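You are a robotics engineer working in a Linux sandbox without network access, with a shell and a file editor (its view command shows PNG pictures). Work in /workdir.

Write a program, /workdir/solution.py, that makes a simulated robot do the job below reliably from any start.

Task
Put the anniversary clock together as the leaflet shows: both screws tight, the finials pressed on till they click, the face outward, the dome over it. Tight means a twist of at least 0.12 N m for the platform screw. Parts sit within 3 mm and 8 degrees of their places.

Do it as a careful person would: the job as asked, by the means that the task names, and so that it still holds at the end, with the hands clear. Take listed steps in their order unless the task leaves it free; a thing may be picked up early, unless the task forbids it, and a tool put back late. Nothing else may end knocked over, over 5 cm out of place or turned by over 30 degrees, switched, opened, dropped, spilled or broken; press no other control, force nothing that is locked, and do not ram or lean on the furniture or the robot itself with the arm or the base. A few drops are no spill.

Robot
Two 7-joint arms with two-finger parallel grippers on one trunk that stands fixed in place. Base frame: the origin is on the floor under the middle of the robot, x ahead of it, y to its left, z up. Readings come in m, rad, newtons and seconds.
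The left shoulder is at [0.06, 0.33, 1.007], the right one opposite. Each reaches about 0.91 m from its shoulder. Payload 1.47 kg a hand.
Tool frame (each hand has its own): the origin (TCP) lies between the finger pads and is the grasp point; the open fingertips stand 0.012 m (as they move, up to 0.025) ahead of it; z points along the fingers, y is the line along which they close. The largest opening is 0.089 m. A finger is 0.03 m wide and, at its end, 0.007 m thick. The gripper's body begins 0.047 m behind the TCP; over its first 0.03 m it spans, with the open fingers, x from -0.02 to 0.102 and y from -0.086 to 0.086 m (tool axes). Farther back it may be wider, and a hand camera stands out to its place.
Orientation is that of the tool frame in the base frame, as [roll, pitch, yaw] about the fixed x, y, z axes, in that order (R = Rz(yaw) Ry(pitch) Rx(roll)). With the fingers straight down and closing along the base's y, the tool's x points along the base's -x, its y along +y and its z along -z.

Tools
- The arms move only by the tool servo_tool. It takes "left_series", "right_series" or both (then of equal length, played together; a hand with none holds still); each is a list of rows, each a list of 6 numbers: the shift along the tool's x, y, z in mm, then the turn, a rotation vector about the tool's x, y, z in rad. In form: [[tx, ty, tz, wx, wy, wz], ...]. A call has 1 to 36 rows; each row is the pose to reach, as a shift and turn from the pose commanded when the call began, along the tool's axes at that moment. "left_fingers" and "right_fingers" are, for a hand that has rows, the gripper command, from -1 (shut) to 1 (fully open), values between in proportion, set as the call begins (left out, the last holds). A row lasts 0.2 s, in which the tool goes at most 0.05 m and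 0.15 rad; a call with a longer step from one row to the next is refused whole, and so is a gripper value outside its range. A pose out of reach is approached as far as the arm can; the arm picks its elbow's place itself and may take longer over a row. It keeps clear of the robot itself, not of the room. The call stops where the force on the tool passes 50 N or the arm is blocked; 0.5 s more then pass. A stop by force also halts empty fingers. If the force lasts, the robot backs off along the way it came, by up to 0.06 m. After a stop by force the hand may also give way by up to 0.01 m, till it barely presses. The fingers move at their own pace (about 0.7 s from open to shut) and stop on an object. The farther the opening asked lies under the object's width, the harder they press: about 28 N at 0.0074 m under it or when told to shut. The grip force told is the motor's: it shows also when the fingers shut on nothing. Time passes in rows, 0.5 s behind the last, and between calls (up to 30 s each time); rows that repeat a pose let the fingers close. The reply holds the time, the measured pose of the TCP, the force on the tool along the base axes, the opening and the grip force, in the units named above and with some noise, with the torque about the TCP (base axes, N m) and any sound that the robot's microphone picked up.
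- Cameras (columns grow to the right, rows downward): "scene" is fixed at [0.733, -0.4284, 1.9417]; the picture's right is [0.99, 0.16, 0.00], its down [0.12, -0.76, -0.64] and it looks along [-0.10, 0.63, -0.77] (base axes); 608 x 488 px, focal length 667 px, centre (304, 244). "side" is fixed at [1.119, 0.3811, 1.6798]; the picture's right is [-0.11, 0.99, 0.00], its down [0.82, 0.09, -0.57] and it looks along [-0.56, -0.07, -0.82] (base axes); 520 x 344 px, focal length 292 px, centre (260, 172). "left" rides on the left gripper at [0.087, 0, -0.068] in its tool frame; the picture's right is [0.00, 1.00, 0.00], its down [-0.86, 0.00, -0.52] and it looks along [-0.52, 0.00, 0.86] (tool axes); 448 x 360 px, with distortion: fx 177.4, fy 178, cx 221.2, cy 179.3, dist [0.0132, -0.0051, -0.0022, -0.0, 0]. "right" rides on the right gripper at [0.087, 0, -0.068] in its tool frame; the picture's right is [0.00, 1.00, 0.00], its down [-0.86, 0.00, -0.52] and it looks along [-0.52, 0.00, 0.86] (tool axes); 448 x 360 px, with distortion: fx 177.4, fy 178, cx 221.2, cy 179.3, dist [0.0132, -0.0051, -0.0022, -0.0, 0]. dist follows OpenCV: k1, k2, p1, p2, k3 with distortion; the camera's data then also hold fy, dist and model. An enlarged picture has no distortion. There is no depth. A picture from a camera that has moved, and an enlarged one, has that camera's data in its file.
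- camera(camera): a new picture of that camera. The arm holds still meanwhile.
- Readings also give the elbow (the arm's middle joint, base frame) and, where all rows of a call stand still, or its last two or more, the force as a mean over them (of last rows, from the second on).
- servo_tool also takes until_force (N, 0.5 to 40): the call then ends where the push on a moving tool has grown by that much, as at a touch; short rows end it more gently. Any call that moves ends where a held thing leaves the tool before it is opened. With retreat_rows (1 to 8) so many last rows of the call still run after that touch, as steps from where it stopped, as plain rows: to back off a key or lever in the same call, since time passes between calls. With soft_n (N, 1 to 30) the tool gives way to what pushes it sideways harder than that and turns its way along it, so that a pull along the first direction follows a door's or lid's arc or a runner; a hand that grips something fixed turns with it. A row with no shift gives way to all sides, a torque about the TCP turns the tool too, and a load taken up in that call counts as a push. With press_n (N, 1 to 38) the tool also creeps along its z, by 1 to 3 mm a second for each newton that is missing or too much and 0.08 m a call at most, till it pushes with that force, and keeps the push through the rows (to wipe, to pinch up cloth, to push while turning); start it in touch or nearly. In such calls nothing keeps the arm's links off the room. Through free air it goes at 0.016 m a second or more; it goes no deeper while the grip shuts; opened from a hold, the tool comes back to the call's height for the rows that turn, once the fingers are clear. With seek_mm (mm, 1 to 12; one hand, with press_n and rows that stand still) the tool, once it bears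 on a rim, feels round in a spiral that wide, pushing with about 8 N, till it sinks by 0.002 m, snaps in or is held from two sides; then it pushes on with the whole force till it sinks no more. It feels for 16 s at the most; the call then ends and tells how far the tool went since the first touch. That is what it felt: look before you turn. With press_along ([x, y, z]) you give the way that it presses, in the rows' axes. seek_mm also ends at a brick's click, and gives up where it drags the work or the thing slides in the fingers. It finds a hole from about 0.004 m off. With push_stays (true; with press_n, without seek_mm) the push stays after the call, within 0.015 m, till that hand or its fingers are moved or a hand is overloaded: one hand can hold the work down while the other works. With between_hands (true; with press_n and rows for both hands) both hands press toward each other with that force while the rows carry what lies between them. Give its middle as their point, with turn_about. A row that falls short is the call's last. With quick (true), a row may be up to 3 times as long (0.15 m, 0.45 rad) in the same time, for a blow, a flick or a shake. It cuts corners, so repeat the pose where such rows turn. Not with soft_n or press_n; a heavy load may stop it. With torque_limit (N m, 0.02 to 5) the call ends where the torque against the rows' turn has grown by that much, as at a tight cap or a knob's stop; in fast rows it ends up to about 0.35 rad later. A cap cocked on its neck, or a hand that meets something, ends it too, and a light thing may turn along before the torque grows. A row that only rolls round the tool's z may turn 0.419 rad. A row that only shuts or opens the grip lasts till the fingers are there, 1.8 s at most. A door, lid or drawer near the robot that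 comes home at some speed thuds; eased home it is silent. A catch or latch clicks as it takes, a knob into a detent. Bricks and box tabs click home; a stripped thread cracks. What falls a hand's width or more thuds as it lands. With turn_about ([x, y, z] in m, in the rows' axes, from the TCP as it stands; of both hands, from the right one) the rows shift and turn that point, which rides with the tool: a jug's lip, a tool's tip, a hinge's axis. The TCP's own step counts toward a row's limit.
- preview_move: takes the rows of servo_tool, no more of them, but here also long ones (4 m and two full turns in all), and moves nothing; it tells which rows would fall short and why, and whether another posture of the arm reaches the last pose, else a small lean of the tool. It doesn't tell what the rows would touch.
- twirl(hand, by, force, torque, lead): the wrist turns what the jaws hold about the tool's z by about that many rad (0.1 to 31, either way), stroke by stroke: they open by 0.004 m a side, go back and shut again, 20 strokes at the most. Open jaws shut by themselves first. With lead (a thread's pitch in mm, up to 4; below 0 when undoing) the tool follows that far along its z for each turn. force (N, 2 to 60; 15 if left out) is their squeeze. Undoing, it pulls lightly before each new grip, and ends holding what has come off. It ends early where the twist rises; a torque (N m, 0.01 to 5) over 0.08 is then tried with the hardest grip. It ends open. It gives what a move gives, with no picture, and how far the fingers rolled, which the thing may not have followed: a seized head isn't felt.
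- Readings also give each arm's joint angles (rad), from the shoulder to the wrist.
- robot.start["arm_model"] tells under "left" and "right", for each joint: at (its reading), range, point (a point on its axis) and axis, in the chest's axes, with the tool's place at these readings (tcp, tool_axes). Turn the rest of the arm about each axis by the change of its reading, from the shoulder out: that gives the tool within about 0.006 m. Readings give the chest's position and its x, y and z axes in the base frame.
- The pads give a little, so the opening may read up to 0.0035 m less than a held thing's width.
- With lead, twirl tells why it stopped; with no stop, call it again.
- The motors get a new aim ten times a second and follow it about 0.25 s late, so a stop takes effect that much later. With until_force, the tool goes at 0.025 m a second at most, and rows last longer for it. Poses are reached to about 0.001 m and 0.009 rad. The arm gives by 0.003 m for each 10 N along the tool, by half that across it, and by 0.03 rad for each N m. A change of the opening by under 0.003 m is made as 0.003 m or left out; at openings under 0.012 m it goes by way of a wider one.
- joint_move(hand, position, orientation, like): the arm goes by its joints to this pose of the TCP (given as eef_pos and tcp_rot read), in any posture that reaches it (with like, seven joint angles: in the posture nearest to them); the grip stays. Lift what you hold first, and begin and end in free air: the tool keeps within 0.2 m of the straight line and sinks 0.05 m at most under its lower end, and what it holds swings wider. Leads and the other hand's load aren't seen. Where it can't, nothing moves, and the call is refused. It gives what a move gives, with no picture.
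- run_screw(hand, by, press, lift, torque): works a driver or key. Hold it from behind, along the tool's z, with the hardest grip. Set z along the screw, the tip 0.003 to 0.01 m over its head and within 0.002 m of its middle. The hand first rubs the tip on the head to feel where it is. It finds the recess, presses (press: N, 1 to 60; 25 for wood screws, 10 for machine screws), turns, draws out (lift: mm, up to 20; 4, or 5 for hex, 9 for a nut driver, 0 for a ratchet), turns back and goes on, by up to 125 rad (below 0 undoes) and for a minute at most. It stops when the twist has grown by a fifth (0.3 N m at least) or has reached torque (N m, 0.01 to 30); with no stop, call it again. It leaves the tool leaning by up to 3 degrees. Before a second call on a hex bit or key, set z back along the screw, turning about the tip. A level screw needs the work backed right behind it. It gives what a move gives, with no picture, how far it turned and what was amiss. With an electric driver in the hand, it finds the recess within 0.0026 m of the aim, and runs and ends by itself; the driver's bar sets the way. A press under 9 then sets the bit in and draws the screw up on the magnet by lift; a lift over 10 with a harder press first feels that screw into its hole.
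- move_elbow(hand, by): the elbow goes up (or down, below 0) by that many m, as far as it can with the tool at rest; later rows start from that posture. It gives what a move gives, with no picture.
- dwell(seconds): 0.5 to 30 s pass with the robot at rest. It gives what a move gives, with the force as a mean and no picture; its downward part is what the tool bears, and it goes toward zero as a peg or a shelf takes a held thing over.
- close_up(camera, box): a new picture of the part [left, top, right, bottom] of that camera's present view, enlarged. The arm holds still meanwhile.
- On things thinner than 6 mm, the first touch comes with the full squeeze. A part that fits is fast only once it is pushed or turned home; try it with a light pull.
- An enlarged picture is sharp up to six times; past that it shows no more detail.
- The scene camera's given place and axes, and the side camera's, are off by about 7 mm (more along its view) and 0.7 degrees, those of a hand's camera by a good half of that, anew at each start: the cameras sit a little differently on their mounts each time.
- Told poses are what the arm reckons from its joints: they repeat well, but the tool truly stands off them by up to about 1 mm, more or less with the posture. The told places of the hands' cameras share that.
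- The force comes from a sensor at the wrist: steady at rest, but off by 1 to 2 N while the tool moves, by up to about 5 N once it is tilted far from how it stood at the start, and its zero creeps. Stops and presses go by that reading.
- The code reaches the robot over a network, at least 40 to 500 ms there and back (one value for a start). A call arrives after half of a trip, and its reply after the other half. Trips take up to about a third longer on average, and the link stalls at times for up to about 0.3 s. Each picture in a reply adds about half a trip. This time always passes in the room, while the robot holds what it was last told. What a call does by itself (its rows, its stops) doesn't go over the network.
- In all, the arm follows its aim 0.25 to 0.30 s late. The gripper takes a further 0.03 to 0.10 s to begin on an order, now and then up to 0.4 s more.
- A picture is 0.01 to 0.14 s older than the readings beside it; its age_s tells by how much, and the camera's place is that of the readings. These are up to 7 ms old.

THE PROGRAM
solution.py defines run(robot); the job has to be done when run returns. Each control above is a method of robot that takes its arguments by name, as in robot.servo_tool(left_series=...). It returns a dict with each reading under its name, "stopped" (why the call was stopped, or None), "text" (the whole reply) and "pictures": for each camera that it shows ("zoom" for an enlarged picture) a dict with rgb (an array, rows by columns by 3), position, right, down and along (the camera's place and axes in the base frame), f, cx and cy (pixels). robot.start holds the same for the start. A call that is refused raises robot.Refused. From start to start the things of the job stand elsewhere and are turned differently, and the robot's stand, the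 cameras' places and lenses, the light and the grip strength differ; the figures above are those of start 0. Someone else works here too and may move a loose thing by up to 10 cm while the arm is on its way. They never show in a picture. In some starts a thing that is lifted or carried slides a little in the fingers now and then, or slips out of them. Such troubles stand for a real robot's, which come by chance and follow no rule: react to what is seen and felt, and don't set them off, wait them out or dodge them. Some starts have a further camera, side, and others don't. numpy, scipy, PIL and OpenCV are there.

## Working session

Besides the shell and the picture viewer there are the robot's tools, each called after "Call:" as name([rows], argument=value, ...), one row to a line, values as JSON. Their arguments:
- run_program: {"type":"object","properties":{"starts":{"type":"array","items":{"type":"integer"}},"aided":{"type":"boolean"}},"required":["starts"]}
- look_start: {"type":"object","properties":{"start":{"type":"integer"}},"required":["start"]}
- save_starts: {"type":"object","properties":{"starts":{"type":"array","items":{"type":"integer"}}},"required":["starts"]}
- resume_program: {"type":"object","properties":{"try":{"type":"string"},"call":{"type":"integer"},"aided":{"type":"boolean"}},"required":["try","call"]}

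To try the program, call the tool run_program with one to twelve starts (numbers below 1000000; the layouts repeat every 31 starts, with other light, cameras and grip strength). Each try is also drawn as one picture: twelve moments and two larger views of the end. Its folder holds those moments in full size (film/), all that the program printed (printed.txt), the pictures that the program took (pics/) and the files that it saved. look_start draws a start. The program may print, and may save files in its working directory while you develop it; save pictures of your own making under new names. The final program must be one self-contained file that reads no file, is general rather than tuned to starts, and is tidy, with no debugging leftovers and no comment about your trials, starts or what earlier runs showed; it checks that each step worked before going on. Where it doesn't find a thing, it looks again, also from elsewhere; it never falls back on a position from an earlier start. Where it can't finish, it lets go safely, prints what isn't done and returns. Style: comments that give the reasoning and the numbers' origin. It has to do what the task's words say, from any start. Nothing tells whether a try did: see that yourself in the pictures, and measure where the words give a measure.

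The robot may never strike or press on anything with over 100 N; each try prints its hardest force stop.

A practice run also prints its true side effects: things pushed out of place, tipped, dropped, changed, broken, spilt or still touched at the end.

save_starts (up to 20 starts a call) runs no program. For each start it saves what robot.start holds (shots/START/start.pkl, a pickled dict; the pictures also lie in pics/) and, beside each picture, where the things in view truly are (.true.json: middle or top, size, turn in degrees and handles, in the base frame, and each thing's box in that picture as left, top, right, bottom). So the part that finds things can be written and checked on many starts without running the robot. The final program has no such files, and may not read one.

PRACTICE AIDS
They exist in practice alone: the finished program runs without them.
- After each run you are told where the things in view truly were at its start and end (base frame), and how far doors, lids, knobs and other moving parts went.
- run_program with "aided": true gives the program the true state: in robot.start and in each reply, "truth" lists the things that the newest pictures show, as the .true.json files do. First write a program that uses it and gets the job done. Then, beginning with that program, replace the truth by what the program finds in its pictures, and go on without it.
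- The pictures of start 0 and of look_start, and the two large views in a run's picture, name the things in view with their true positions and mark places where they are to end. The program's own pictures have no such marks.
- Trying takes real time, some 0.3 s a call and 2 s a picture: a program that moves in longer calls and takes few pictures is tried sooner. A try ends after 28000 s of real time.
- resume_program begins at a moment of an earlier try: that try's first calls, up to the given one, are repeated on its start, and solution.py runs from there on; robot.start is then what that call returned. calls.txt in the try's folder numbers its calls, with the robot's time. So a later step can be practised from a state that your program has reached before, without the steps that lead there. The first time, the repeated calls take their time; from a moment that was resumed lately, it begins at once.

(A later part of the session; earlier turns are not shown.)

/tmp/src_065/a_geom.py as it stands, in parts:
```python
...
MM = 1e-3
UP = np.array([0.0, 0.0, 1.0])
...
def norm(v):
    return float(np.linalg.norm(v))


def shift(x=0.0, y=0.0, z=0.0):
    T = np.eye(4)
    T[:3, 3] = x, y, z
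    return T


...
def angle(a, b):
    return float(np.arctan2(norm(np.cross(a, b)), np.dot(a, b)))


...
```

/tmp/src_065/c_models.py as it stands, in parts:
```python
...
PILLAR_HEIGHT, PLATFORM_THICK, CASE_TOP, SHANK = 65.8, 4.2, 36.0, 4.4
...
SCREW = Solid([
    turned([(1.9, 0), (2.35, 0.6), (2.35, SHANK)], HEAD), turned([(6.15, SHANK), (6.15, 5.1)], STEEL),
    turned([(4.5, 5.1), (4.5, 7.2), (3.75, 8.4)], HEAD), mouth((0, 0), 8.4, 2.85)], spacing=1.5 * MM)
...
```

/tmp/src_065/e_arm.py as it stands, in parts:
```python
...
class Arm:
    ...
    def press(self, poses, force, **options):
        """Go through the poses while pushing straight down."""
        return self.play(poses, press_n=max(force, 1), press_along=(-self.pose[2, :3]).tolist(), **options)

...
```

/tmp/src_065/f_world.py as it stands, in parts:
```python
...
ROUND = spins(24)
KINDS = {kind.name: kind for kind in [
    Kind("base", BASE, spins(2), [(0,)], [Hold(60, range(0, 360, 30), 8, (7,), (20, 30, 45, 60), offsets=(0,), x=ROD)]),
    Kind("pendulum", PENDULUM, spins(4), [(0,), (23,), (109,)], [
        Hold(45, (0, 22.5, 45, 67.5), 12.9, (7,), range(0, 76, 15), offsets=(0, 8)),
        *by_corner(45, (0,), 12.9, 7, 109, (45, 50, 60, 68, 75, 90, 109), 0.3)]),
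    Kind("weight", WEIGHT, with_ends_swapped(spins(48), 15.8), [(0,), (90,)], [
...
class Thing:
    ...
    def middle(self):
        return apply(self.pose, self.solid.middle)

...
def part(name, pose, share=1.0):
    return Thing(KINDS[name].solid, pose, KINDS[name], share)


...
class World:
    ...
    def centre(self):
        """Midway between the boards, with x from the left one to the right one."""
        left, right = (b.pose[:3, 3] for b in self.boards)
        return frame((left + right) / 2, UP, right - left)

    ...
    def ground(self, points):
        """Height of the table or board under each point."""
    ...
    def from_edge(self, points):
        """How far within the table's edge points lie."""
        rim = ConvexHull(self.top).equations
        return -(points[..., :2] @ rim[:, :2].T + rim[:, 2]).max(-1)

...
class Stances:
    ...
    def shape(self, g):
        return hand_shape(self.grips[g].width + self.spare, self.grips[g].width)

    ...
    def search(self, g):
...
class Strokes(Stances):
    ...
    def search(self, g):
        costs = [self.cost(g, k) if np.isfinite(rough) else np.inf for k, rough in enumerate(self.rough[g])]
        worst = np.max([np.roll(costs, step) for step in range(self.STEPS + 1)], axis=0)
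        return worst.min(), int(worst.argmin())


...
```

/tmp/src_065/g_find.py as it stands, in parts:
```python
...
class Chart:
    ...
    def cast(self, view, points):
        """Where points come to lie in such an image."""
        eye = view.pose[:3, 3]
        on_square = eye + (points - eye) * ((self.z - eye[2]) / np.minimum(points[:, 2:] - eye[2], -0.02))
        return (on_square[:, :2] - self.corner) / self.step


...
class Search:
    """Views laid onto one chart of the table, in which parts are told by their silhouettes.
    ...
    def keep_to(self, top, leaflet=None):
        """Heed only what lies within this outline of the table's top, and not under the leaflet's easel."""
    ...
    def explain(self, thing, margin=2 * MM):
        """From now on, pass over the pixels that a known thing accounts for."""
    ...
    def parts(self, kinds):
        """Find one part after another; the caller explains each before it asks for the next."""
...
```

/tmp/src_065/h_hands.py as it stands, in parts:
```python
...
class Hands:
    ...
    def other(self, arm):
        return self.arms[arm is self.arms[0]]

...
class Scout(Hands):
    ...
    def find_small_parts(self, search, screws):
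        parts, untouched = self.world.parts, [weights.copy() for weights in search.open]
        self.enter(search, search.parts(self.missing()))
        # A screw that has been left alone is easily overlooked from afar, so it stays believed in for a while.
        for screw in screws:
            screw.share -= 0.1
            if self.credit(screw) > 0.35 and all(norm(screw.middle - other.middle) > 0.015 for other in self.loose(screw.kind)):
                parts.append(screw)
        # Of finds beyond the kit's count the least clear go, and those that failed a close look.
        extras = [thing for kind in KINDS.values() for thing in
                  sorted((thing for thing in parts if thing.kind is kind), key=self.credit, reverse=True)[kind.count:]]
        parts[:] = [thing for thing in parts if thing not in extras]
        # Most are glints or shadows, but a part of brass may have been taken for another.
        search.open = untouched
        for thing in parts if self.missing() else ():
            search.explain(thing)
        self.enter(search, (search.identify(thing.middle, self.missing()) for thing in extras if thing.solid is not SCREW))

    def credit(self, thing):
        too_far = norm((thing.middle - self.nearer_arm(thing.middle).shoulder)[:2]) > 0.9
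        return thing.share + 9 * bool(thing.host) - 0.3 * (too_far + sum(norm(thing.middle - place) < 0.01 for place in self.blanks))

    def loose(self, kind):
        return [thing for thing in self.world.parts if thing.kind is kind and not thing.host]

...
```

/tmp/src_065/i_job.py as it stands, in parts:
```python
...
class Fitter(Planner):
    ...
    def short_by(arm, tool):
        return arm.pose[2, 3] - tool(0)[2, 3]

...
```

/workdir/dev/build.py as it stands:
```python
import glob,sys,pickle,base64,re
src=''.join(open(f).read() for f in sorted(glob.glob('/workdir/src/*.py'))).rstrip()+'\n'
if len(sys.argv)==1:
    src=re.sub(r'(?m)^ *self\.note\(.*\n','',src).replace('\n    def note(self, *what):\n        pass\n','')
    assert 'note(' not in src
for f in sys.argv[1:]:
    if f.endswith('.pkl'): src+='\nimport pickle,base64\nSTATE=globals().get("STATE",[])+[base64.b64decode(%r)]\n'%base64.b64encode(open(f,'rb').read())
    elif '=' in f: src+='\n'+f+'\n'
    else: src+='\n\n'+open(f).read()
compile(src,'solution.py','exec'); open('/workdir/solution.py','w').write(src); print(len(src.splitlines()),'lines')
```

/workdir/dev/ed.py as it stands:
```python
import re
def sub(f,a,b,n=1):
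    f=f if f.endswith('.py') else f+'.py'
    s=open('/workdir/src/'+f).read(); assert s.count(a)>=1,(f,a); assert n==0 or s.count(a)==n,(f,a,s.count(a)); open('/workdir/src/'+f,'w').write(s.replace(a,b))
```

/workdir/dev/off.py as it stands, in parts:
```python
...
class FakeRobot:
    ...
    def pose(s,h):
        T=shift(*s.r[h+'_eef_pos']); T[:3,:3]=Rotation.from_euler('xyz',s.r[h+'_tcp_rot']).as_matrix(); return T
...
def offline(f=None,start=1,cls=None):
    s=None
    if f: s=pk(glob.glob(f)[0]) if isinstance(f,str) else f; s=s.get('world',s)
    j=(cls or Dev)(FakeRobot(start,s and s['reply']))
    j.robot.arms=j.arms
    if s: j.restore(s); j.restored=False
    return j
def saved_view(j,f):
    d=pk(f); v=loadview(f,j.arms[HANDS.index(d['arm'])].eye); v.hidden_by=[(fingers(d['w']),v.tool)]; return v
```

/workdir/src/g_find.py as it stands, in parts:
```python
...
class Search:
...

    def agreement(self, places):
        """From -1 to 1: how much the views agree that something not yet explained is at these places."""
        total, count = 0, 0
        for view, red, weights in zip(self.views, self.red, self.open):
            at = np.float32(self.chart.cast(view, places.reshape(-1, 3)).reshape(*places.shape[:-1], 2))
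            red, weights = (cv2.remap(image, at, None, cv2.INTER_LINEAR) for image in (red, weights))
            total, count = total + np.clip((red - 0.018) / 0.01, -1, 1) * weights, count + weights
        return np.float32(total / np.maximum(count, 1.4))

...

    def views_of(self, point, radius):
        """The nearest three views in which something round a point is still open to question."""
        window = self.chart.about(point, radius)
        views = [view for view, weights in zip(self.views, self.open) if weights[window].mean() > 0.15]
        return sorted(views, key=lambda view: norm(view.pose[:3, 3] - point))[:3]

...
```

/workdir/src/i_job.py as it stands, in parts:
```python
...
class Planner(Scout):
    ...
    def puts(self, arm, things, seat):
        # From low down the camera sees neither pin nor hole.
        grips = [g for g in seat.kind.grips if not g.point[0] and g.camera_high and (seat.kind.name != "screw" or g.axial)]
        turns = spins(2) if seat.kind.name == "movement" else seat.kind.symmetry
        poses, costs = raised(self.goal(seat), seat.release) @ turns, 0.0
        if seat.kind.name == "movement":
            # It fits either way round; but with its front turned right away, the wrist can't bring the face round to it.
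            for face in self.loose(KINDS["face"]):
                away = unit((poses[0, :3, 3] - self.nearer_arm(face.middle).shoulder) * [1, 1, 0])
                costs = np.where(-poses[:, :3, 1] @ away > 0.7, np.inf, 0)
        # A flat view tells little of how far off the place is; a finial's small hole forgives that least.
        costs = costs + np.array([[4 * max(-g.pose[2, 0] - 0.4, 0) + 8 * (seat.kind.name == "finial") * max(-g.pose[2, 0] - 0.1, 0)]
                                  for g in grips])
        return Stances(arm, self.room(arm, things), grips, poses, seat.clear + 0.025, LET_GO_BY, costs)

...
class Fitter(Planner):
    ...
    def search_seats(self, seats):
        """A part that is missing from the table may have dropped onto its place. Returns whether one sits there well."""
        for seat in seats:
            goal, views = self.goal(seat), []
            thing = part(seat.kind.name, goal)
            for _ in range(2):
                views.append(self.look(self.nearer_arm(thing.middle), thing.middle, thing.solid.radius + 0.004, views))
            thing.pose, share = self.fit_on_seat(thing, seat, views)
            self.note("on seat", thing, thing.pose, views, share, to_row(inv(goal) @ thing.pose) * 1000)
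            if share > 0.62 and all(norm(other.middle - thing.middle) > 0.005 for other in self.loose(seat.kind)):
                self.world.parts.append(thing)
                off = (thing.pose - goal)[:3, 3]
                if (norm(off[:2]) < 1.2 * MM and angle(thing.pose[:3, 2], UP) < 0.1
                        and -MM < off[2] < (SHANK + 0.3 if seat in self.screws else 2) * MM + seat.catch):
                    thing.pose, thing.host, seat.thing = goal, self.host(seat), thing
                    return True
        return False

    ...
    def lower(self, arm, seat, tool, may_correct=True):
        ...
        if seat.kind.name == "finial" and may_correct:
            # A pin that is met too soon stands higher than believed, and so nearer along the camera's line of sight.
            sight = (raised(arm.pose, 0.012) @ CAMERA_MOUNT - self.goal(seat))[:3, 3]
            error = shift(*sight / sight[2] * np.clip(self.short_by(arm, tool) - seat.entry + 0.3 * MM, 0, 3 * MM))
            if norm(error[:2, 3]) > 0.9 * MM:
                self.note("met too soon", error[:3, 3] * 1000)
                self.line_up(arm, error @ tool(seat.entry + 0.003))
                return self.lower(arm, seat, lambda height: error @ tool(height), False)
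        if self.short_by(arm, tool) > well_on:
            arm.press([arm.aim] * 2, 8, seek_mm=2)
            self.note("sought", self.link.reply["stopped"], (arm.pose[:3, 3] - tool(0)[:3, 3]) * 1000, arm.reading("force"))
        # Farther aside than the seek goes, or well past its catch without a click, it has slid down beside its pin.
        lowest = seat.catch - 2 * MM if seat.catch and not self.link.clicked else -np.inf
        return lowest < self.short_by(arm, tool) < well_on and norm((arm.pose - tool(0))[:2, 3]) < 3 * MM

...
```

```bash
cd /workdir; cat src/c_models.py
```

```text
# ---------------------------------------------------------------- the kit, measured in the hand cameras' pictures
# Millimetres. A part's origin is the middle of its underside, and its z is up in the finished clock.

SIDES = (-1, 1)
ROD, ROD_TOP, PLINTH, LEDGE = 42.0, 95.4, 25.5, 16.3
ARM_PIN, ARM_TOP = 15.9, 9.7
PILLAR_HEIGHT, PLATFORM_THICK, CASE_TOP, SHANK = 65.8, 4.2, 36.0, 4.4
BOARD_THICK = 8 * MM

DISC = Solid([turned([(70.8, 0), (70.8, 6), (66.8, 10)], sides=96), turned([(66.8, 8), (66.8, LEDGE)], sides=64),
              turned([(58.7, LEDGE), (58.7, 23), (56.2, PLINTH)], sides=64), block(15, 15, (PLINTH, 32.5))])
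RODS = Solid([piece for s in SIDES for piece in (
    turned([(4, PLINTH), (4, ROD_TOP)], STEEL, (s * ROD, 0)), mouth((s * ROD, 0), ROD_TOP, 2.65))])
BASE = Solid(DISC.pieces + RODS.pieces, spacing=3 * MM)

ROD_END = Solid([turned([(4, SHANK - 0.2), (4, SHANK - 0.1)], STEEL), mouth((0, 0), SHANK - 0.1, 2.65)])

PENDULUM = Solid([
    block(4.9, 4.9, (0, 7.3)), *[block(27.2, 2.75, (7.3, ARM_TOP), yaw=s * np.pi / 4) for s in SIDES],
    turned([(2.95, ARM_TOP), (2.95, 34)]), turned([(2.95, 34), (6.45, 37), (6.45, 52.8), (1.5, 58)]),
    turned([(1.5, 58), (1.5, 62.5)]),
    *[pin((x * ARM_PIN, y * ARM_PIN), ARM_TOP, 23, 1.9) for x in SIDES for y in SIDES]])

WEIGHT = Solid([turned([(5, 0), (7.6, 2.8), (8, 5.5), (8, 10.3), (7.6, 13), (5, 15.8)]),
                mouth((0, 0), 0.9, 2.6), mouth((0, 0), 14.9, 2.6)])

PILLAR = Solid([
    turned([(6.9, 6), (6.9, PILLAR_HEIGHT - 6)]), turned([(7.9, 0), (7.9, 4), (6.4, 6.5)]),
    turned([(7.9, PILLAR_HEIGHT), (7.9, PILLAR_HEIGHT - 4), (6.4, PILLAR_HEIGHT - 6.5)]),
    mouth((0, 0), 0, 4.6), mouth((0, 0), PILLAR_HEIGHT, 4.6)])

PLATE = Solid([block(52, 14, (0, PLATFORM_THICK)),
               *[turned([(4.6, -0.04), (4.6, PLATFORM_THICK + 0.04)], HEAD, (s * ROD, 0), 16) for s in SIDES]])
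PLATE_PINS = Solid([pin((s * 12, 0), PLATFORM_THICK, 12.5) for s in SIDES])
PLATFORM = Solid(PLATE.pieces + PLATE_PINS.pieces)

SCREW = Solid([
    turned([(1.9, 0), (2.35, 0.6), (2.35, SHANK)], HEAD), turned([(6.15, SHANK), (6.15, 5.1)], STEEL),
    turned([(4.5, 5.1), (4.5, 7.2), (3.75, 8.4)], HEAD), mouth((0, 0), 8.4, 2.85)], spacing=1.5 * MM)

# The channel for the face runs along the movement's -y side, between two stops and behind two lips.
MOVEMENT = Solid([
    block(24, 11, (0, CASE_TOP)), block(28.4, (-18, -11), (0, 3)),
    *[block((s * 21, s * 28.4), (-18, -15), (0, 21.3)) for s in SIDES],
    *[block((s * 25.6, s * 28.4), (-15, -11), (0, 21.3)) for s in SIDES],
    *[pin((s * 17, 2), CASE_TOP, 42.5) for s in SIDES]])

FINIAL_PIN = Solid([pin((0, 0), 0, 6.5)])
FINIAL = Solid([turned([(5.85, 0), (5.85, 16.1), (2.5, 19.1)]), turned([(2.5, 19.1), (4.1, 22.5), (0.7, 31)])])

# The dial is on the face's -y side.
FACE = Solid([
    Piece([(s * x, y, z) for s in SIDES for y in (-1.5, 1.5)
           for x, z in [(23.3, 0), (24.8, 1.5), (24.8, 48.9), (13, 55.4), (0.1, 57.4)]], BRASS),
    Piece([(22 * np.cos(a), y, 27 + 22 * np.sin(a)) for a in np.arange(32) * np.pi / 16 for y in (-1.6, -1.4)], DIAL)])

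KNOB = Solid([turned([(9.5, 193.6), (11, 192), (11, 180), (7, 175.3)]), turned([(7, 175.3), (14.5, 171.5), (14.5, 170)])])
DOME = Solid(
    [*KNOB.pieces,
     *[Piece([(r * np.cos(t), r * np.sin(t), z) for t in (a, a + np.pi / 16) for r in (62.5, 63.7) for z in (0, 5.4)],
             BRASS) for a in np.arange(32) * np.pi / 16]],
    [turned([(63.5, 0), (63.5, 130), (57, 147), (42, 161), (22, 169), (8, 171)], OTHER)], 4 * MM)


def handle(profile, stuff):
    """A piece of the screwdriver's handle, whose section is a rounded oblong."""
    a = np.arange(32) * np.pi / 16
    ring = np.c_[np.cos(a), np.sin(a)]
    ring *= [0.92, 1] / (np.abs(ring) ** 2.8).sum(1, keepdims=True) ** (1 / 2.8)
    return Piece([(r * x, r * y, z) for r, z in profile for x, y in ring], stuff)


# Its origin is its point. The shaft mirrors its surroundings and has no edges to trust; the yellow counts as brass.
WING = [(0.95, 0), (2.6, 2.1), (2.9, 4.3), (2.9, 16)]
HANDLE = Solid([
    turned([(3, 17), (3, 44)], OTHER), handle([(12, 44), (14.4, 48.5), (13.2, 55)], BRASS),
    handle([(13.2, 55), (15.9, 64), (17.3, 86.5)], BLACK), handle([(17.3, 86.5), (13.1, 92), (5, 95)], BRASS)])
SCREWDRIVER = Solid([turned(WING, BLACK), *HANDLE.pieces])
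# Between the pads its spin is known, for the wings stand square to the handle's flats.
BLADE = Solid([turned([(0.6, 0), (1.3, 4), (2.85, 14), (2.85, 16)], BLACK), turned([(2.95, 16), (2.95, 17)], STEEL),
               *[Piece(apply(turn(z=spin), [(s * r, t * 0.3, z) for r, z in WING for s in SIDES for t in SIDES]), BLACK)
                 for spin in (0, np.pi / 2)]])
BLADE_AND_SHAFT = Solid([*BLADE.pieces, turned([(3.02, 17), (3.02, 27)], STEEL)])


def board(fixtures):
    """A blue board, with its origin in the middle of its top; x runs to the right as the robot sees it."""
    solid = Solid([block(135, 130, (-8, -0.1), OTHER), block(135, 130, (-0.1, 0), BLUE), *fixtures])
    # Its flat top counts as ground; only the rim and the fixtures are obstacles.
    top = skin(solid.pieces[1], 2 * MM)
    solid.cloud = np.vstack([top[(np.abs(top[:, :2]) > [0.133, 0.128]).any(1)], Solid(fixtures).cloud])
    return solid


LEFT_BOARD = board([
    *[turned([(1.8, 0), (1.8, 8)], WOOD, (x, -90), 8) for x in (-90, -40, 10, 60)],
    *[turned([(3.5, 0), (3.5, 14)], WOOD, (x, -20), 12) for x in (-90, -30)],
    *[block((x - 4, x + 4), (55, 95), (0, 9.5), WOOD) for x in (-75, -15)],
    block((68.5, 101.5), 16.5, (0, 7), WOOD), block((55, 95), (80, 90), (0, 9), WOOD)])

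RIGHT_BOARD = board([
    *[turned([(1.8, 0), (1.8, 6)], WOOD, (100, y), 8) for y in (40, 95)],
    *[turned([(8, 0), (8, 12.4)], WOOD, (x, -100)) for x in (60, 105)],
    *[block((-104, -14), (y - 2.5, y + 2.5), (0, 7), WOOD) for y in (-70, -110)]])

# An A3 sheet that leans back on its easel; the origin is the middle of its lower edge.
LEAFLET = Solid(
    [Piece([(x, y, z) for x in (-210, 210) for y, z in ((0, 0), (1, 0), (149, 257), (150, 257))], DIAL),
     Piece([(x, y, z) for x in (-210, 210) for y, z in ((8, 0), (190, 0), (152, 250))], OTHER)], spacing=8 * MM)


# ---------------------------------------------------------------- the hand

CAMERA_MOUNT = frame([0.0865, 0, -0.0676], [-0.517, 0, 0.856], [0, 1, 0])
FULL_OPENING = 0.089
FINGER_HALF, FINGER_CORNER = 15.7, 3.5
FINGER_END = 4.5 * MM    # from a pad's face to the middle of its finger's flat end


def fingertip(opening):
    """How far the tips stand ahead of the TCP: 12 mm when open, and they swing on links of 55 mm."""
    return 0.012 + np.sqrt(0.055 ** 2 - (opening / 2 - 0.009) ** 2) - 0.042


def finger_plate(half, y, z, corner):
    arc = np.linspace(0, np.pi / 2, 4)
    rim = [(half - corner + corner * np.cos(a), z[1] - corner + corner * np.sin(a)) for a in arc] + [(half, z[0])]
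    return Piece([(s * x, side, height) for s in SIDES for x, height in rim for side in y], BLACK)


@functools.lru_cache(maxsize=64)
def _fingers(tenths):
    h, tip = tenths / 20, fingertip(tenths * 1e-4) / MM
    return Solid([piece for s in SIDES for piece in (
        finger_plate(14.7, (s * h, s * (h + 2.1)), (tip - 38, tip - 1.4), 3),
        finger_plate(FINGER_HALF, (s * (h + 2.1), s * (h + 7)), (tip - 38, tip), 4),
        finger_plate(7.8, (s * (h + 7), s * (h + 13.9)), (tip - 50, tip - 8.7), 5),
        block(14, (s * (h + 1), s * (h + 22)), (tip - 62, tip - 32), OTHER))] + [block(32, 54, (-100, -47), OTHER)])


def fingers(opening):
    """The fingers as they show in a picture (pad, plate, boss and joint), and the body behind them."""
    return _fingers(round(opening * 1e4))


def hand_boxes(opening, gap=None):
    """Low and high corners of boxes round the hand's +y half; the fingers come first.

    With gap, the fingers' boxes cover all openings from that one up.
    """
    h, tip = opening / 2 / MM, fingertip(opening if gap is None else gap) / MM
    inner = h if gap is None else gap / 2 / MM
    return np.array([
        [(-FINGER_HALF, inner, tip - 41), (FINGER_HALF, h + 7, tip)],
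        [(-8, inner, tip - 41), (8, h + 14, tip - 8.7)],
        [(-15, inner, tip - 70), (15, h + 20, tip - 39)],
        [(-14, h + 20, tip - 75), (14, h + 36, tip - 50)],
        [(-9, h + 36, -100), (9, h + 53, tip - 60)],
        [(-28, -54, -100), (34, 54, -47)],          # body
        [(-42, -54, -290), (42, 54, -100)],         # body and wrist
        [(-59, -19, -125), (-28, 19, -80)],         # connector
        [(66, -26, -78), (105, 26, -55)],           # camera
        [(66, -26, -102), (118, 26, -72)],
        [(34, -14, -130), (90, 14, -85)]]) * MM     # its bracket


# What one hand has to leave to the other; the robot stops by itself before their bodies meet.
HAND = Solid([block(16, 60, (-47, 25)), block((-75, 135), 105, (-150, -40)), block(75, 75, (-320, -150))], spacing=15 * MM)


def box_gaps(points, T, boxes, rounded=0):
    """The least distance of the points from each box and its mirror image in y; the boxes' frame has the pose T.

    The first so many boxes have a finger's round corners.
    """
    own = np.float32(T[:3, :3].T) @ np.float32(points.T) - np.float32(T[:3, 3] @ T[:3, :3])[:, None]
    own[1] = np.abs(own[1])
    low, high = np.float32(boxes.transpose(1, 2, 0)[..., None])
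    own = own[:, ((own > low.min(1) - 0.025) & (own < high.max(1) + 0.025)).all(0)]
    over = np.maximum(low - own[:, None], own[:, None] - high)
    if rounded:
        r = FINGER_CORNER * MM
        x, z = over[0, :rounded] + r, over[2, :rounded] + r
        over[0, :rounded] = np.hypot(np.maximum(x, 0), np.maximum(z, 0)) + np.minimum(np.maximum(x, z), 0) - r
        over[2, :rounded] = -1
    return (np.sqrt((np.maximum(over, 0) ** 2).sum(0)) + np.minimum(over.max(0), 0)).min(1, initial=0.025)


def hand_corners(boxes):
    """The points of the hand that could touch a flat top first."""
    (_, inner, _), (half, outer, tip) = boxes[0]
    r = FINGER_CORNER * MM
    tips = [(s * (half - r + r * np.cos(a)), y, tip - r + r * np.sin(a))
            for s in SIDES for y in (inner, outer) for a in np.linspace(0, np.pi / 2, 5)]
    points = np.vstack([tips] + [list(itertools.product(*box.T)) for box in boxes[1:]])
    return np.vstack([points, points * [1, -1, 1]])
```

```bash
cd /workdir; export OMP_NUM_THREADS=1 OPENBLAS_NUM_THREADS=1
cat > /tmp/e1.py <<'E'
exec(open('/workdir/dev/ed.py').read())
sub('i_job','''        # A flat view tells little of how far off the place is; a finial's small hole forgives that least.
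        costs = costs + np.array([[4 * max(-g.pose[2, 0] - 0.4, 0) + 8 * (seat.kind.name == "finial") * max(-g.pose[2, 0] - 0.1, 0)]
                                  for g in grips])
''','''        # A flat view tells little of how far off the place is, along the line of sight.
        costs = costs + np.array([[12 * max(-g.pose[2, 0] - 0.1, 0)] for g in grips])
''')
sub('g_find','''    def agreement(self, places):
        """From -1 to 1: how much the views agree that something not yet explained is at these places."""
        total, count = 0, 0
        for view, red, weights in zip(self.views, self.red, self.open):
            at = np.float32(self.chart.cast(view, places.reshape(-1, 3)).reshape(*places.shape[:-1], 2))
            red, weights = (cv2.remap(image, at, None, cv2.INTER_LINEAR) for image in (red, weights))
            total, count''','''    def shown_at(self, places):
        """For each view: the redness at these places, and whether it is still open to question."""
        for view, red, weights in zip(self.views, self.red, self.open):
            at = np.float32(self.chart.cast(view, places.reshape(-1, 3)).reshape(*places.shape[:-1], 2))
            yield [cv2.remap(image, at, None, cv2.INTER_LINEAR) for image in (red, weights)]

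    def agreement(self, places):
        """From -1 to 1: how much the views agree that something not yet explained is at these places."""
        total, count = 0, 0
        for red, weights in self.shown_at(places):
            total, count''')
sub('g_find','''    def views_of(self, point, radius):''','''    def faint_spots(self):
        """Screw-sized patches that are redder than the ground on all sides of them, and by how much; the clearest first."""
        step, places = self.chart.step, self.chart.places.copy()
        places[..., 2] = self.world.ground(places) + 3 * MM
        totals, counts, around = 0, 0, np.round(0.011 / step * ROUND[::3, :2, 0])
        for red, weights in self.shown_at(places):
            shown = cv2.GaussianBlur(weights, (0, 0), 2.2 * MM / step)
            red = cv2.GaussianBlur(np.minimum(red, 0.05) * weights, (0, 0), 2.2 * MM / step) / np.maximum(shown, 0.01)
            red[shown < 0.5] = -0.03
            ring = np.sort([np.roll(red, off.astype(int), (0, 1)) for off in around], axis=0)[-2]
            weights = (shown > 0.5) & (ring > -0.03)
            totals, counts = totals + weights * np.clip(red - ring, -0.01, 0.025), counts + weights
        contrast = totals / (counts + 1)
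        peaks = (contrast == ndimage.maximum_filter(contrast, int(0.02 / step))) & (contrast > 0.004)
        return sorted(zip(contrast[peaks], places[peaks]), key=lambda peak: -peak[0])

    def views_of(self, point, radius):''')
E
python /tmp/e1.py; python dev/build.py dev/dbg.py KEEP=1 MAXT=12
cat > /tmp/s2.py <<'E'
__name__='x'; exec(open('/workdir/dev/off.py').read()); VERBOSE=0
def one(run,n):
    fs=sorted(glob.glob('/workdir/runs/%s/n%04d_pan*.pkl'%(run,n))); j=offline(fs[0],1); vs=[saved_view(j,f) for f in fs]
    s=Search(j.world,vs,j.world.centre[:3,3],.6,1.5*MM); s.keep_to(j.world.top,*j.world.scenery)
    for t in j.world.things:
        if t.solid is not SCREW or t.host: s.explain(t, 8*MM if t in j.world.scenery else 2*MM)
    t0=time.time(); F=s.faint_spots()
    print(run,n,len(vs),'known',[(t.middle[:2]*1000).round().tolist() for t in j.loose(KINDS['screw'])],'|',' '.join('%.0f(%d,%d)'%(c*1e3,*(p[:2]*1000)) for c,p in F[:6]),'%.1fs'%(time.time()-t0),flush=True)
for r in sys.argv[1:]:
    for n in sorted({int(os.path.basename(f)[1:5]) for f in glob.glob('/workdir/runs/%s/n*_pan*.pkl'%r)})[-5:]: one(r,n)
E
(python /tmp/s2.py 065_start69 065_start56 063_start25 &  python /tmp/s2.py 065_start66 065_start29 065_start28 ; wait) 2>&1 | sort; tail -5 runs/065_start66/printed.txt | cut -c1-200; ls runs/065_start66 | grep -v "^[ns][0-9]"
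```

```text
3277 lines
063_start25 1155 6 known [[918.0, -291.0]] | 13(572,-328) 13(566,-280) 13(567,-280) 13(561,-130) 13(563,-130) 13(566,-128) 0.7s
063_start25 1276 6 known [[916.0, -292.0]] | 16(915,-295) 13(565,-127) 13(567,-127) 13(576,-127) 13(577,-127) 13(579,-127) 1.3s
063_start25 1389 6 known [[918.0, -290.0]] | 13(761,-241) 13(765,-239) 13(770,-238) 13(774,-236) 13(558,-130) 13(560,-130) 1.1s
063_start25 1497 6 known [[916.0, -292.0]] | 16(915,-293) 13(565,-127) 13(567,-127) 13(576,-127) 13(577,-127) 13(579,-127) 0.7s
063_start25 1614 6 known [[921.0, -294.0]] | 13(566,-280) 13(854,-223) 13(852,-221) 13(851,-220) 13(846,-217) 13(560,-131) 0.8s
065_start28 1688 6 known [] | 13(511,-414) 13(512,-413) 13(514,-411) 13(569,-129) 13(580,-129) 13(581,-129) 0.9s
065_start28 1813 6 known [] | 13(509,-414) 13(512,-413) 13(514,-411) 13(515,-411) 13(569,-129) 13(578,-129) 1.0s
065_start28 1933 6 known [] | 15(585,-129) 13(560,-132) 13(561,-132) 13(558,-130) 13(560,-130) 13(561,-130) 0.7s
065_start28 2045 6 known [] | 17(563,-131) 17(565,-131) 16(584,-129) 13(508,-416) 13(511,-414) 13(512,-413) 0.7s
065_start28 2174 6 known [] | 13(508,-416) 13(509,-416) 13(509,-414) 13(511,-414) 13(512,-413) 13(514,-411) 0.7s
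065_start29 2043 12 known [[584.0, -20.0], [525.0, -253.0]] | 20(522,-254) 20(585,-22) 13(780,-175) 13(572,-74) 13(728,471) 13(594,-76) 1.1s
065_start29 2134 6 known [[585.0, -22.0], [525.0, -252.0]] | 18(584,-22) 16(524,-253) 13(581,-202) 13(592,-124) 13(782,-109) 13(782,-107) 1.3s
065_start29 2202 12 known [[584.0, -20.0], [525.0, -252.0]] | 21(584,-22) 20(524,-253) 13(578,-73) 13(781,-175) 13(581,-202) 13(728,469) 1.5s
065_start29 2312 6 known [[584.0, -22.0], [525.0, -252.0]] | 17(584,-22) 16(524,-253) 13(962,-166) 13(959,-161) 13(587,-125) 13(588,-124) 0.8s
065_start29 2380 12 known [[585.0, -20.0], [524.0, -254.0]] | 20(584,-23) 20(524,-253) 14(594,-122) 13(594,-76) 13(596,-76) 13(590,-74) 1.0s
065_start56 1110 6 known [[622.0, 34.0]] | 13(581,-124) 13(559,-127) 13(560,-127) 13(562,-127) 13(563,-127) 13(562,-126) 0.8s
065_start56 1206 6 known [[620.0, 33.0]] | 13(581,-126) 13(577,-124) 9(769,-225) 8(691,326) 8(683,-298) 7(841,-217) 0.8s
065_start56 1321 6 known [] | 13(559,-129) 13(560,-129) 13(559,-127) 13(560,-127) 13(562,-127) 13(563,-127) 0.8s
065_start56 1402 12 known [] | 17(584,-127) 17(578,-126) 17(580,-126) 17(581,-126) 17(578,-124) 17(580,-124) 1.2s
065_start56 1514 6 known [[621.0, 33.0]] | 13(584,-126) 13(559,-127) 13(560,-127) 13(562,-127) 13(563,-127) 13(560,-126) 0.8s
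065_start66 1648 6 known [] | 20(645,465) 17(492,399) 17(492,401) 17(492,402) 17(492,404) 13(492,-276) 0.8s
065_start66 1722 12 known [] | 22(645,464) 21(490,122) 17(493,302) 17(493,303) 16(492,210) 15(490,-231) 1.1s
065_start66 1833 6 known [[661.0, 134.0]] | 20(645,465) 17(492,399) 17(492,401) 17(492,402) 17(492,404) 16(490,191) 1.0s
065_start66 1940 6 known [[661.0, 133.0]] | 19(644,464) 19(645,464) 16(491,131) 13(542,-12) 13(543,-12) 13(545,-12) 0.7s
065_start66 2049 6 known [[661.0, 133.0]] | 20(645,466) 17(492,400) 17(492,401) 17(492,403) 17(492,404) 13(493,127) 0.9s
065_start69 1011 6 known [[660.0, 74.0]] | 14(565,24) 13(596,-148) 13(598,-148) 13(593,-146) 13(595,-146) 12(574,-146) 0.9s
065_start69 1113 6 known [[661.0, 73.0]] | 15(566,24) 12(593,-146) 10(700,316) 9(1025,-457) 7(706,165) 7(700,294) 0.9s
065_start69 1221 6 known [[660.0, 74.0]] | 14(565,24) 13(596,-148) 13(598,-148) 13(592,-146) 13(593,-146) 13(595,-146) 0.9s
065_start69 1318 6 known [[567.0, 24.0]] | 14(566,24) 13(598,-148) 13(593,-146) 13(595,-146) 13(590,-145) 9(700,-286) 0.6s
065_start69 903 6 known [[660.0, 74.0]] | 14(566,24) 13(598,-148) 13(593,-146) 13(590,-145) 10(887,-482) 9(670,325) 0.6s
While trying to fit the screw (1 to go): no hand can take the screw as it lay.
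While trying to fit the screw (1 to go): no hand can take the screw as it lay.
While trying to fit the screw (1 to go): no hand can take the screw as it lay.
Not done: fit the screw (1 to go); tighten the screws; fit the movement (1 to go); fit the finial (2 to go); fit the face (1 to go); fit the dome (1 to go).
calls 2084 t 2242 real 3231
calls.txt
film
film.png
log.txt
pics
printed.txt
q.pkl
solution.py
```

```bash
cd /workdir; export OMP_NUM_THREADS=1 OPENBLAS_NUM_THREADS=1
grep -n "def from_edge" -A6 src/f_world.py
cat > /tmp/e2.py <<'E'
exec(open('/workdir/dev/ed.py').read())
sub('g_find','''            ring = np.sort([np.roll(red, off.astype(int), (0, 1)) for off in around], axis=0)[-2]
            weights = (shown > 0.5) & (ring > -0.03)
''','''            ring = np.sort([np.roll(red, off.astype(int), (0, 1)) for off in around], axis=0)
            weights, ring = (shown > 0.5) & (ring[3] > -0.03), ring[-2]
''')
sub('g_find','''        contrast = totals / (counts + 1)
''','''        contrast = totals / (counts + 1) * (counts > 1)
''')
E
python /tmp/e2.py; python dev/build.py dev/dbg.py KEEP=1 MAXT=12
sed -i "s/'%.0f(%d,%d)'%(c\*1e3,\*(p\[:2\]\*1000))/'%.0f(%d,%d|%d)'%(c*1e3,*(p[:2]*1000),j.world.from_edge(p)*1000)/; s/\[-5:\]/[-3:]/" /tmp/s2.py
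(python /tmp/s2.py 065_start69 065_start56 063_start25 065_start30 063_start22 &  python /tmp/s2.py 065_start66 065_start29 065_start28 065_start57 063_start26; wait) 2>&1 | sort
```

```text
219:    def from_edge(self, points):
220-        """How far within the table's edge points lie."""
221-        rim = ConvexHull(self.top).equations
222-        return -(points[..., :2] @ rim[:, :2].T + rim[:, 2]).max(-1)
223-
224-    def floors(self, point):
225-        """The heights at which a part about this point may stand: a board's edge may be near, or a holder's flat top."""
3277 lines
063_start22 100 6 known [[543.0, -164.0], [654.0, -368.0]] | 17(540,-166|46) 17(539,-164|45) 17(540,-164|46) 17(542,-164|48) 17(539,-163|45) 17(540,-163|46) 0.9s
063_start25 1389 6 known [[918.0, -290.0]] | 11(918,-292|95) 8(569,-280|74) 8(648,-383|138) 7(633,-383|135) 6(591,-124|97) 5(602,1|108) 1.2s
063_start25 1497 6 known [[916.0, -292.0]] | 16(915,-293|196) 6(759,288|264) 5(753,324|258) 5(772,327|278) 5(567,-38|72) 4(801,-335|219) 1.0s
063_start25 1614 6 known [[921.0, -294.0]] | 9(917,-292|97) 8(651,-382|140) 8(629,-382|134) 7(573,-328|79) 6(570,-280|76) 6(602,1|108) 0.6s
063_start26 101 6 known [[542.0, -212.0], [549.0, -343.0]] | 17(542,-211|50) 17(539,-210|47) 17(541,-210|49) 10(647,403|158) 8(530,350|40) 7(653,415|164) 0.6s
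065_start28 1933 6 known [] | 10(777,329|279) 9(777,301|283) 6(576,-126|82) 6(587,-126|93) 5(740,-81|246) 5(801,-78|242) 0.7s
065_start28 2045 6 known [] | 6(571,-126|72) 0.6s
065_start28 2174 6 known [] | 8(574,-126|76) 5(589,-126|91) 4(758,324|262) 4(718,179|221) 0.6s
065_start29 2202 12 known [[584.0, -20.0], [525.0, -252.0]] | 21(584,-22|88) 20(524,-253|28) 9(586,-71|90) 7(608,42|113) 6(632,-239|136) 5(782,-122|286) 1.2s
065_start29 2312 6 known [[584.0, -22.0], [525.0, -252.0]] | 17(584,-22|87) 16(524,-253|27) 7(761,339|264) 7(908,-116|77) 5(575,102|78) 5(605,43|108) 1.4s
065_start29 2380 12 known [[585.0, -20.0], [524.0, -254.0]] | 20(584,-23|89) 20(524,-253|28) 7(575,-217|79) 6(606,43|111) 6(782,-124|286) 6(564,-248|68) 1.9s
065_start30 432 6 known [[718.0, -374.0], [640.0, -144.0]] | 19(639,-144|143) 19(640,-144|145) 15(717,-373|158) 9(819,-261|208) 6(765,289|269) 5(718,274|223) 0.8s
065_start30 79 6 known [[718.0, -374.0], [641.0, -143.0]] | 19(639,-147|143) 19(637,-145|142) 19(639,-145|143) 19(640,-145|145) 19(637,-144|142) 19(639,-144|143) 0.9s
065_start56 1321 6 known [] | 6(581,-87|84) 5(689,328|194) 5(577,-121|80) 4(620,-268|122) 0.8s
065_start56 1402 12 known [] | 15(575,-124|78) 5(581,-85|84) 5(557,-123|60) 5(587,-123|90) 5(844,-222|284) 5(689,328|195) 1.9s
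065_start56 1514 6 known [[621.0, 33.0]] | 9(572,-123|75) 6(689,328|194) 6(587,-123|90) 6(581,-87|84) 5(668,328|173) 4(557,-123|60) 0.8s
065_start57 206 6 known [[544.0, -214.0], [549.0, -342.0]] | 17(540,-213|47) 17(540,-211|47) 17(542,-211|49) 17(540,-210|47) 9(548,-342|53) 8(651,-363|156) 0.9s
065_start57 311 6 known [[544.0, -214.0], [549.0, -343.0]] | 17(539,-214|46) 17(539,-213|46) 17(540,-213|48) 17(542,-213|49) 17(540,-211|48) 17(542,-211|49) 1.0s
065_start57 993 6 known [] | 5(636,-364|141) 4(579,-328|85) 4(724,-31|233) 4(595,86|105) 0.8s
065_start66 1833 6 known [[661.0, 134.0]] | 20(645,465|159) 12(493,128|10) 10(492,296|7) 7(703,414|218) 7(786,561|258) 7(690,428|204) 0.7s
065_start66 1940 6 known [[661.0, 133.0]] | 19(644,464|153) 19(645,464|155) 8(491,95|7) 7(491,0|7) 7(674,426|184) 6(777,513|223) 0.6s
065_start66 2049 6 known [[661.0, 133.0]] | 20(645,466|159) 13(493,127|10) 13(492,298|7) 8(588,-118|105) 8(492,253|7) 7(492,-232|8) 1.1s
065_start69 1113 6 known [[661.0, 73.0]] | 15(566,24|71) 10(700,316|205) 7(700,294|205) 6(671,325|177) 6(602,-322|103) 5(575,-355|74) 0.7s
065_start69 1221 6 known [[660.0, 74.0]] | 14(565,24|70) 6(742,475|240) 5(767,475|240) 5(602,-322|105) 5(799,-376|109) 5(712,-286|215) 1.2s
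065_start69 1318 6 known [[567.0, 24.0]] | 14(566,24|71) 9(700,316|205) 8(671,325|177) 6(700,294|205) 6(602,-322|103) 5(574,-299|75) 0.6s
```

```bash
cd /workdir; export OMP_NUM_THREADS=1 OPENBLAS_NUM_THREADS=1
cat > /tmp/e3.py <<'E'
exec(open('/workdir/dev/ed.py').read())
sub('g_find','''        """Screw-sized patches that are redder than the ground on all sides of them, and by how much; the clearest first."""''',
'''        """Screws that only show as redder than the ground on all sides: by 0.014 to 0.022, where stains stay under 0.01."""''')
sub('g_find','''        contrast = totals / (counts + 1) * (counts > 1)
        peaks = (contrast == ndimage.maximum_filter(contrast, int(0.02 / step))) & (contrast > 0.004)
        return sorted(zip(contrast[peaks], places[peaks]), key=lambda peak: -peak[0])
''','''        contrast = totals / (counts + 1) * (counts > 1) * (self.world.from_edge(places) > 0.015)
        peaks = (contrast == ndimage.maximum_filter(contrast, int(0.02 / step))) & (contrast > 0.0105)
        return [part("screw", shift(*place - 3 * MM * UP) @ KINDS["screw"].rests[0], 25 * by)
                for by, place in zip(contrast[peaks], places[peaks])]
''')
sub('h_hands','''            screw.share -= 0.1
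            if self.credit(screw) > 0.35 and all(''','''            screw.share -= 0.1
        for screw in [screw for screw in screws if self.credit(screw) > 0.35] + search.faint_spots():
            if all(''')
sub('i_job','''            if share > 0.62 and all(norm(other.middle - thing.middle) > 0.005 for other in self.loose(seat.kind)):
                self.world.parts.append(thing)
                off = (thing.pose - goal)[:3, 3]
                if (norm(off[:2]) < 1.2 * MM and angle(thing.pose[:3, 2], UP) < 0.1
                        and -MM < off[2] < (SHANK + 0.3 if seat in self.screws else 2) * MM + seat.catch):
''','''            # No part sits lower than its place; and a bare rod's end passes for a screw that is nearly in.
            off, (low, high) = (thing.pose - goal)[:3, 3], (1.5, SHANK + 0.3) if seat in self.screws else (-1, 2)
            if (share > 0.62 and off[2] > low * MM
                    and all(norm(other.middle - thing.middle) > 0.005 for other in self.loose(seat.kind))):
                self.world.parts.append(thing)
                if norm(off[:2]) < 1.2 * MM and angle(thing.pose[:3, 2], UP) < 0.1 and off[2] < high * MM + seat.catch:
''')
sub('i_job','''        if self.short_by(arm, tool) > well_on:
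            arm.press([arm.aim] * 2, 8, seek_mm=2)
''','''        if self.short_by(arm, tool) > well_on:
            arm.press([arm.aim] * 2, 8, seek_mm=2)
            if seat.kind.name == "weight":    # its round foot also sinks that far if it rolls off the pin's end
                well_on = 0.4 * seat.entry
''')
E
python /tmp/e3.py; sed -n '/def find_small_parts/,/def credit/p' src/h_hands.py; python dev/build.py dev/dbg.py KEEP=1 MAXT=12; cat /tmp/b1.py; cat dev/t8.py
```

```text
    def find_small_parts(self, search, screws):
        parts, untouched = self.world.parts, [weights.copy() for weights in search.open]
        self.enter(search, search.parts(self.missing()))
        # A screw that has been left alone is easily overlooked from afar, so it stays believed in for a while.
        for screw in screws:
            screw.share -= 0.1
        for screw in [screw for screw in screws if self.credit(screw) > 0.35] + search.faint_spots():
            if all(norm(screw.middle - other.middle) > 0.015 for other in self.loose(screw.kind)):
                parts.append(screw)
        # Of finds beyond the kit's count the least clear go, and those that failed a close look.
        extras = [thing for kind in KINDS.values() for thing in
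                  sorted((thing for thing in parts if thing.kind is kind), key=self.credit, reverse=True)[kind.count:]]
        parts[:] = [thing for thing in parts if thing not in extras]
        # Most are glints or shadows, but a part of brass may have been taken for another.
        search.open = untouched
        for thing in parts if self.missing() else ():
            search.explain(thing)
        self.enter(search, (search.identify(thing.middle, self.missing()) for thing in extras if thing.solid is not SCREW))

    def credit(self, thing):
3282 lines
__name__='x'; exec(open('/workdir/dev/off.py').read()); VERBOSE=0
r='/workdir/runs/065_start51/'
j=offline(r+'n0390_examine_weight0.pkl',1)
def V(*pats): return [saved_view(j,f) for p in pats for f in sorted(glob.glob(r+p+'.pkl'))]
W=KINDS['weight'].rests[0]
groups=[((.607,.52,.74),V('n0394_examine_weight*','n0397_last*')),((.582,.413,.748),V('n0581_ex*','n0585_last*','n0815_ex*','n0819_last*')),((.656,.499,.74),V('n0698_ex*','n0702_last*'))]
print(to_row(j.arms[0].eye.offset)*1000)
for p,vs in groups:
    T=shift(*p)@W
    for v in vs:
        X,s=fit(WEIGHT,T,[v],belief([.003,.003,1e-5,1e-4,1e-4,1e-4]),reach=.004); print(((X-T)[:3,3]*1000).round(2),round(s,2),'cam',((v.pose-T)[:3,3]*1000).round(),v.tool[:3,0].round(2),v.tool[:3,2].round(2))
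    print()
S=[Sighting(WEIGHT,shift(*p)@W,belief([.003,.003,.002,1e-4,1e-4,1e-4]),vs) for p,vs in groups]
calibrate(S,.004); calibrate(S,.002)
print(to_row(j.arms[0].eye.offset)*1000)
for s in S:
    T=s.pose; print(T[:3,3]*1000)
    for v in s.views:
        X,q=fit(WEIGHT,T,[v],belief([.003,.003,1e-5,1e-4,1e-4,1e-4]),reach=.004); print(((X-T)[:3,3]*1000).round(2),round(q,2))
# offline planning over saved survey states
import warnings; warnings.simplefilter('ignore')
import os
exec(open('/workdir/dev/off.py').read()); VERBOSE=0
tilt=lambda T:np.degrees(angle(T[:3,2],UP))
class P(Dev):
    def note(j,*a):
        if a[0]=="meeting": print(" meet",a[1].round(),a[2].round(1),"%.1f"%a[3],end="")
    def examine(j,arm,thing):
        j.take_post(arm,thing.middle,thing.solid.radius,()); return []
    def pick(j,plan,views):
        j.last=plan; G=plan.taken@plan.grip.pose; j.travel(plan.arm,backed(G,.04),G,backed(G,.04),opening=plan.grip.width+plan.spare+.01); plan.arm.grip(plan.grip.width); plan.arm.held=plan.thing,inv(plan.grip.pose); plan.arm.plan=plan
    def sight_blade(j,arm): pass
    def feel_hold(j,arm): pass
    def sight_offer(j,plan,pose): print(' FLIP',end=''); return pose
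    def grasp(j,plan,pose):
        plan.arm.go(pose@plan.grip.pose); plan.arm.grip(plan.grip.width); plan.arm.held=plan.thing,inv(plan.grip.pose); plan.arm.plan=plan
    def carry(j,arm,pose,h):
        G=pose@inv(arm.held[1]); j.travel(arm,raised(G,h),G,raised(G,.04)); arm.held=None
    def set_down(j,arm,pose,look=True):
        p=j.last; th=p.thing; j.carry(arm,pose,.03)
        if th.solid is SCREWDRIVER and pose is p.taken: return
        print(' %s %s%.1f(t%.0f>%.0f h%.0f %s)'%(th.kind.name[:6],arm.name[0],p.cost,tilt(th.pose),tilt(pose),1000*(apply(pose,th.solid.points)[:,2].min()-j.world.ground(pose[:3,3])),(pose[:2,3]*1000).round()),end='')
        th.pose=pose; m=th.middle
        if p.grip.rough: print('ROUGH',end='')
        if p.grip.rough and th.solid is PLATFORM and .19<pose[2,2]<.9: th.pose=shift(*m[:2],j.world.ground(m))@turn(z=azimuth(pose[:3,0]))@th.kind.rests[0]
        if th.solid is WEIGHT: th.pose=raised(pose,j.world.ground(m)-apply(pose,th.solid.points)[:,2].min())
    def insert(j,arm,seat):
        p=j.last; j.carry(arm,p.put,seat.clear+.025)
        if p.cost>3: print(' %s %s%.1f'%(seat.kind.name[:4],arm.name[0],p.cost),end='')
        p.thing.pose=raised(p.put,-seat.release); p.thing.host=j.host(seat); seat.thing=p.thing
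    def measure_host(j,*a): pass
    def aim_at(j,*a): pass
    def search_seats(j,*a): pass
    def press_home(j,seat): seat.snug=True
    def run_down(j,seat): seat.snug=True
    def drive(j,arm,seat,start):
        if seat is j.screws[0]: print(' drv %s%.1f'%(arm.name[0],j.last.cost),end='')
        held=arm.held; j.carry(arm,start,.04); arm.held=held; seat.tight=True
_route=route
def route(arm,room,goal,opening,ample):
    way=_route(arm,room,goal,opening,ample)
    if not way: print(' noway%.0f'%(1000*ample),end='')
    return way
def sim(j,skip=()):
    if os.environ.get("UPTO"): j.seats=j.seats[:int(os.environ["UPTO"])]
    out=[]
    for words,act in iter(lambda:next(j.undone(),None),None):
        out.append(words)
        if out.count(words)>5: print(' LOOP',words,end=''); return
        try: act()
        except Trouble as t:
            for a in j.arms: a.held=None
            print(' **%s: %s**'%(words,t),end=''); pickle.dump(j.state(),open('/tmp/fail_%d_%s.pkl'%(s,words.split()[2]),'wb'))
            if 'tighten' in words:
                for q in j.screws: q.tight=True
                continue
            if 'fit' not in words: return
            seat=act.args[0][0]; L=j.loose(seat.kind); th=L[0] if L else part(seat.kind.name,np.eye(4)); print((th.middle*1000).round(),'t%.0f'%tilt(th.pose),end='')
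            th.pose=j.goal(seat); th.host=j.host(seat); seat.thing=th
def with_truth_rest(j,s):
    for p in j.world.parts:
        x=min([x for x in truth(s) if NAMES.get(x['name'])==p.kind.name],key=lambda x:norm(p.middle-x['centre']),default=None)
        if not x or p.solid is SCREWDRIVER or norm(p.middle-x['centre'])>.015: continue
        if p.kind.name=='screw' and x['tilt'] in(0,180): p.pose=shift(*x['centre'][:2],j.world.ground(x['centre']))@p.kind.rests[2*bool(x['tilt'])]
        elif x['tilt']==0: p.pose=upright(p.pose); p.pose=shift(*(np.array(x['centre'])-p.middle)*[0,0,1])@p.pose if p.kind.name in('face','platform') else p.pose
if __name__=='__main__':
  for s in map(int,sys.argv[1:]):
    j=offline('/workdir/dev/states/%d.pkl'%s,s,P); with_truth_rest(j,s); t0=time.time(); print(s,end=':'); sim(j); print('  %.0fs'%(time.time()-t0),flush=True)
```

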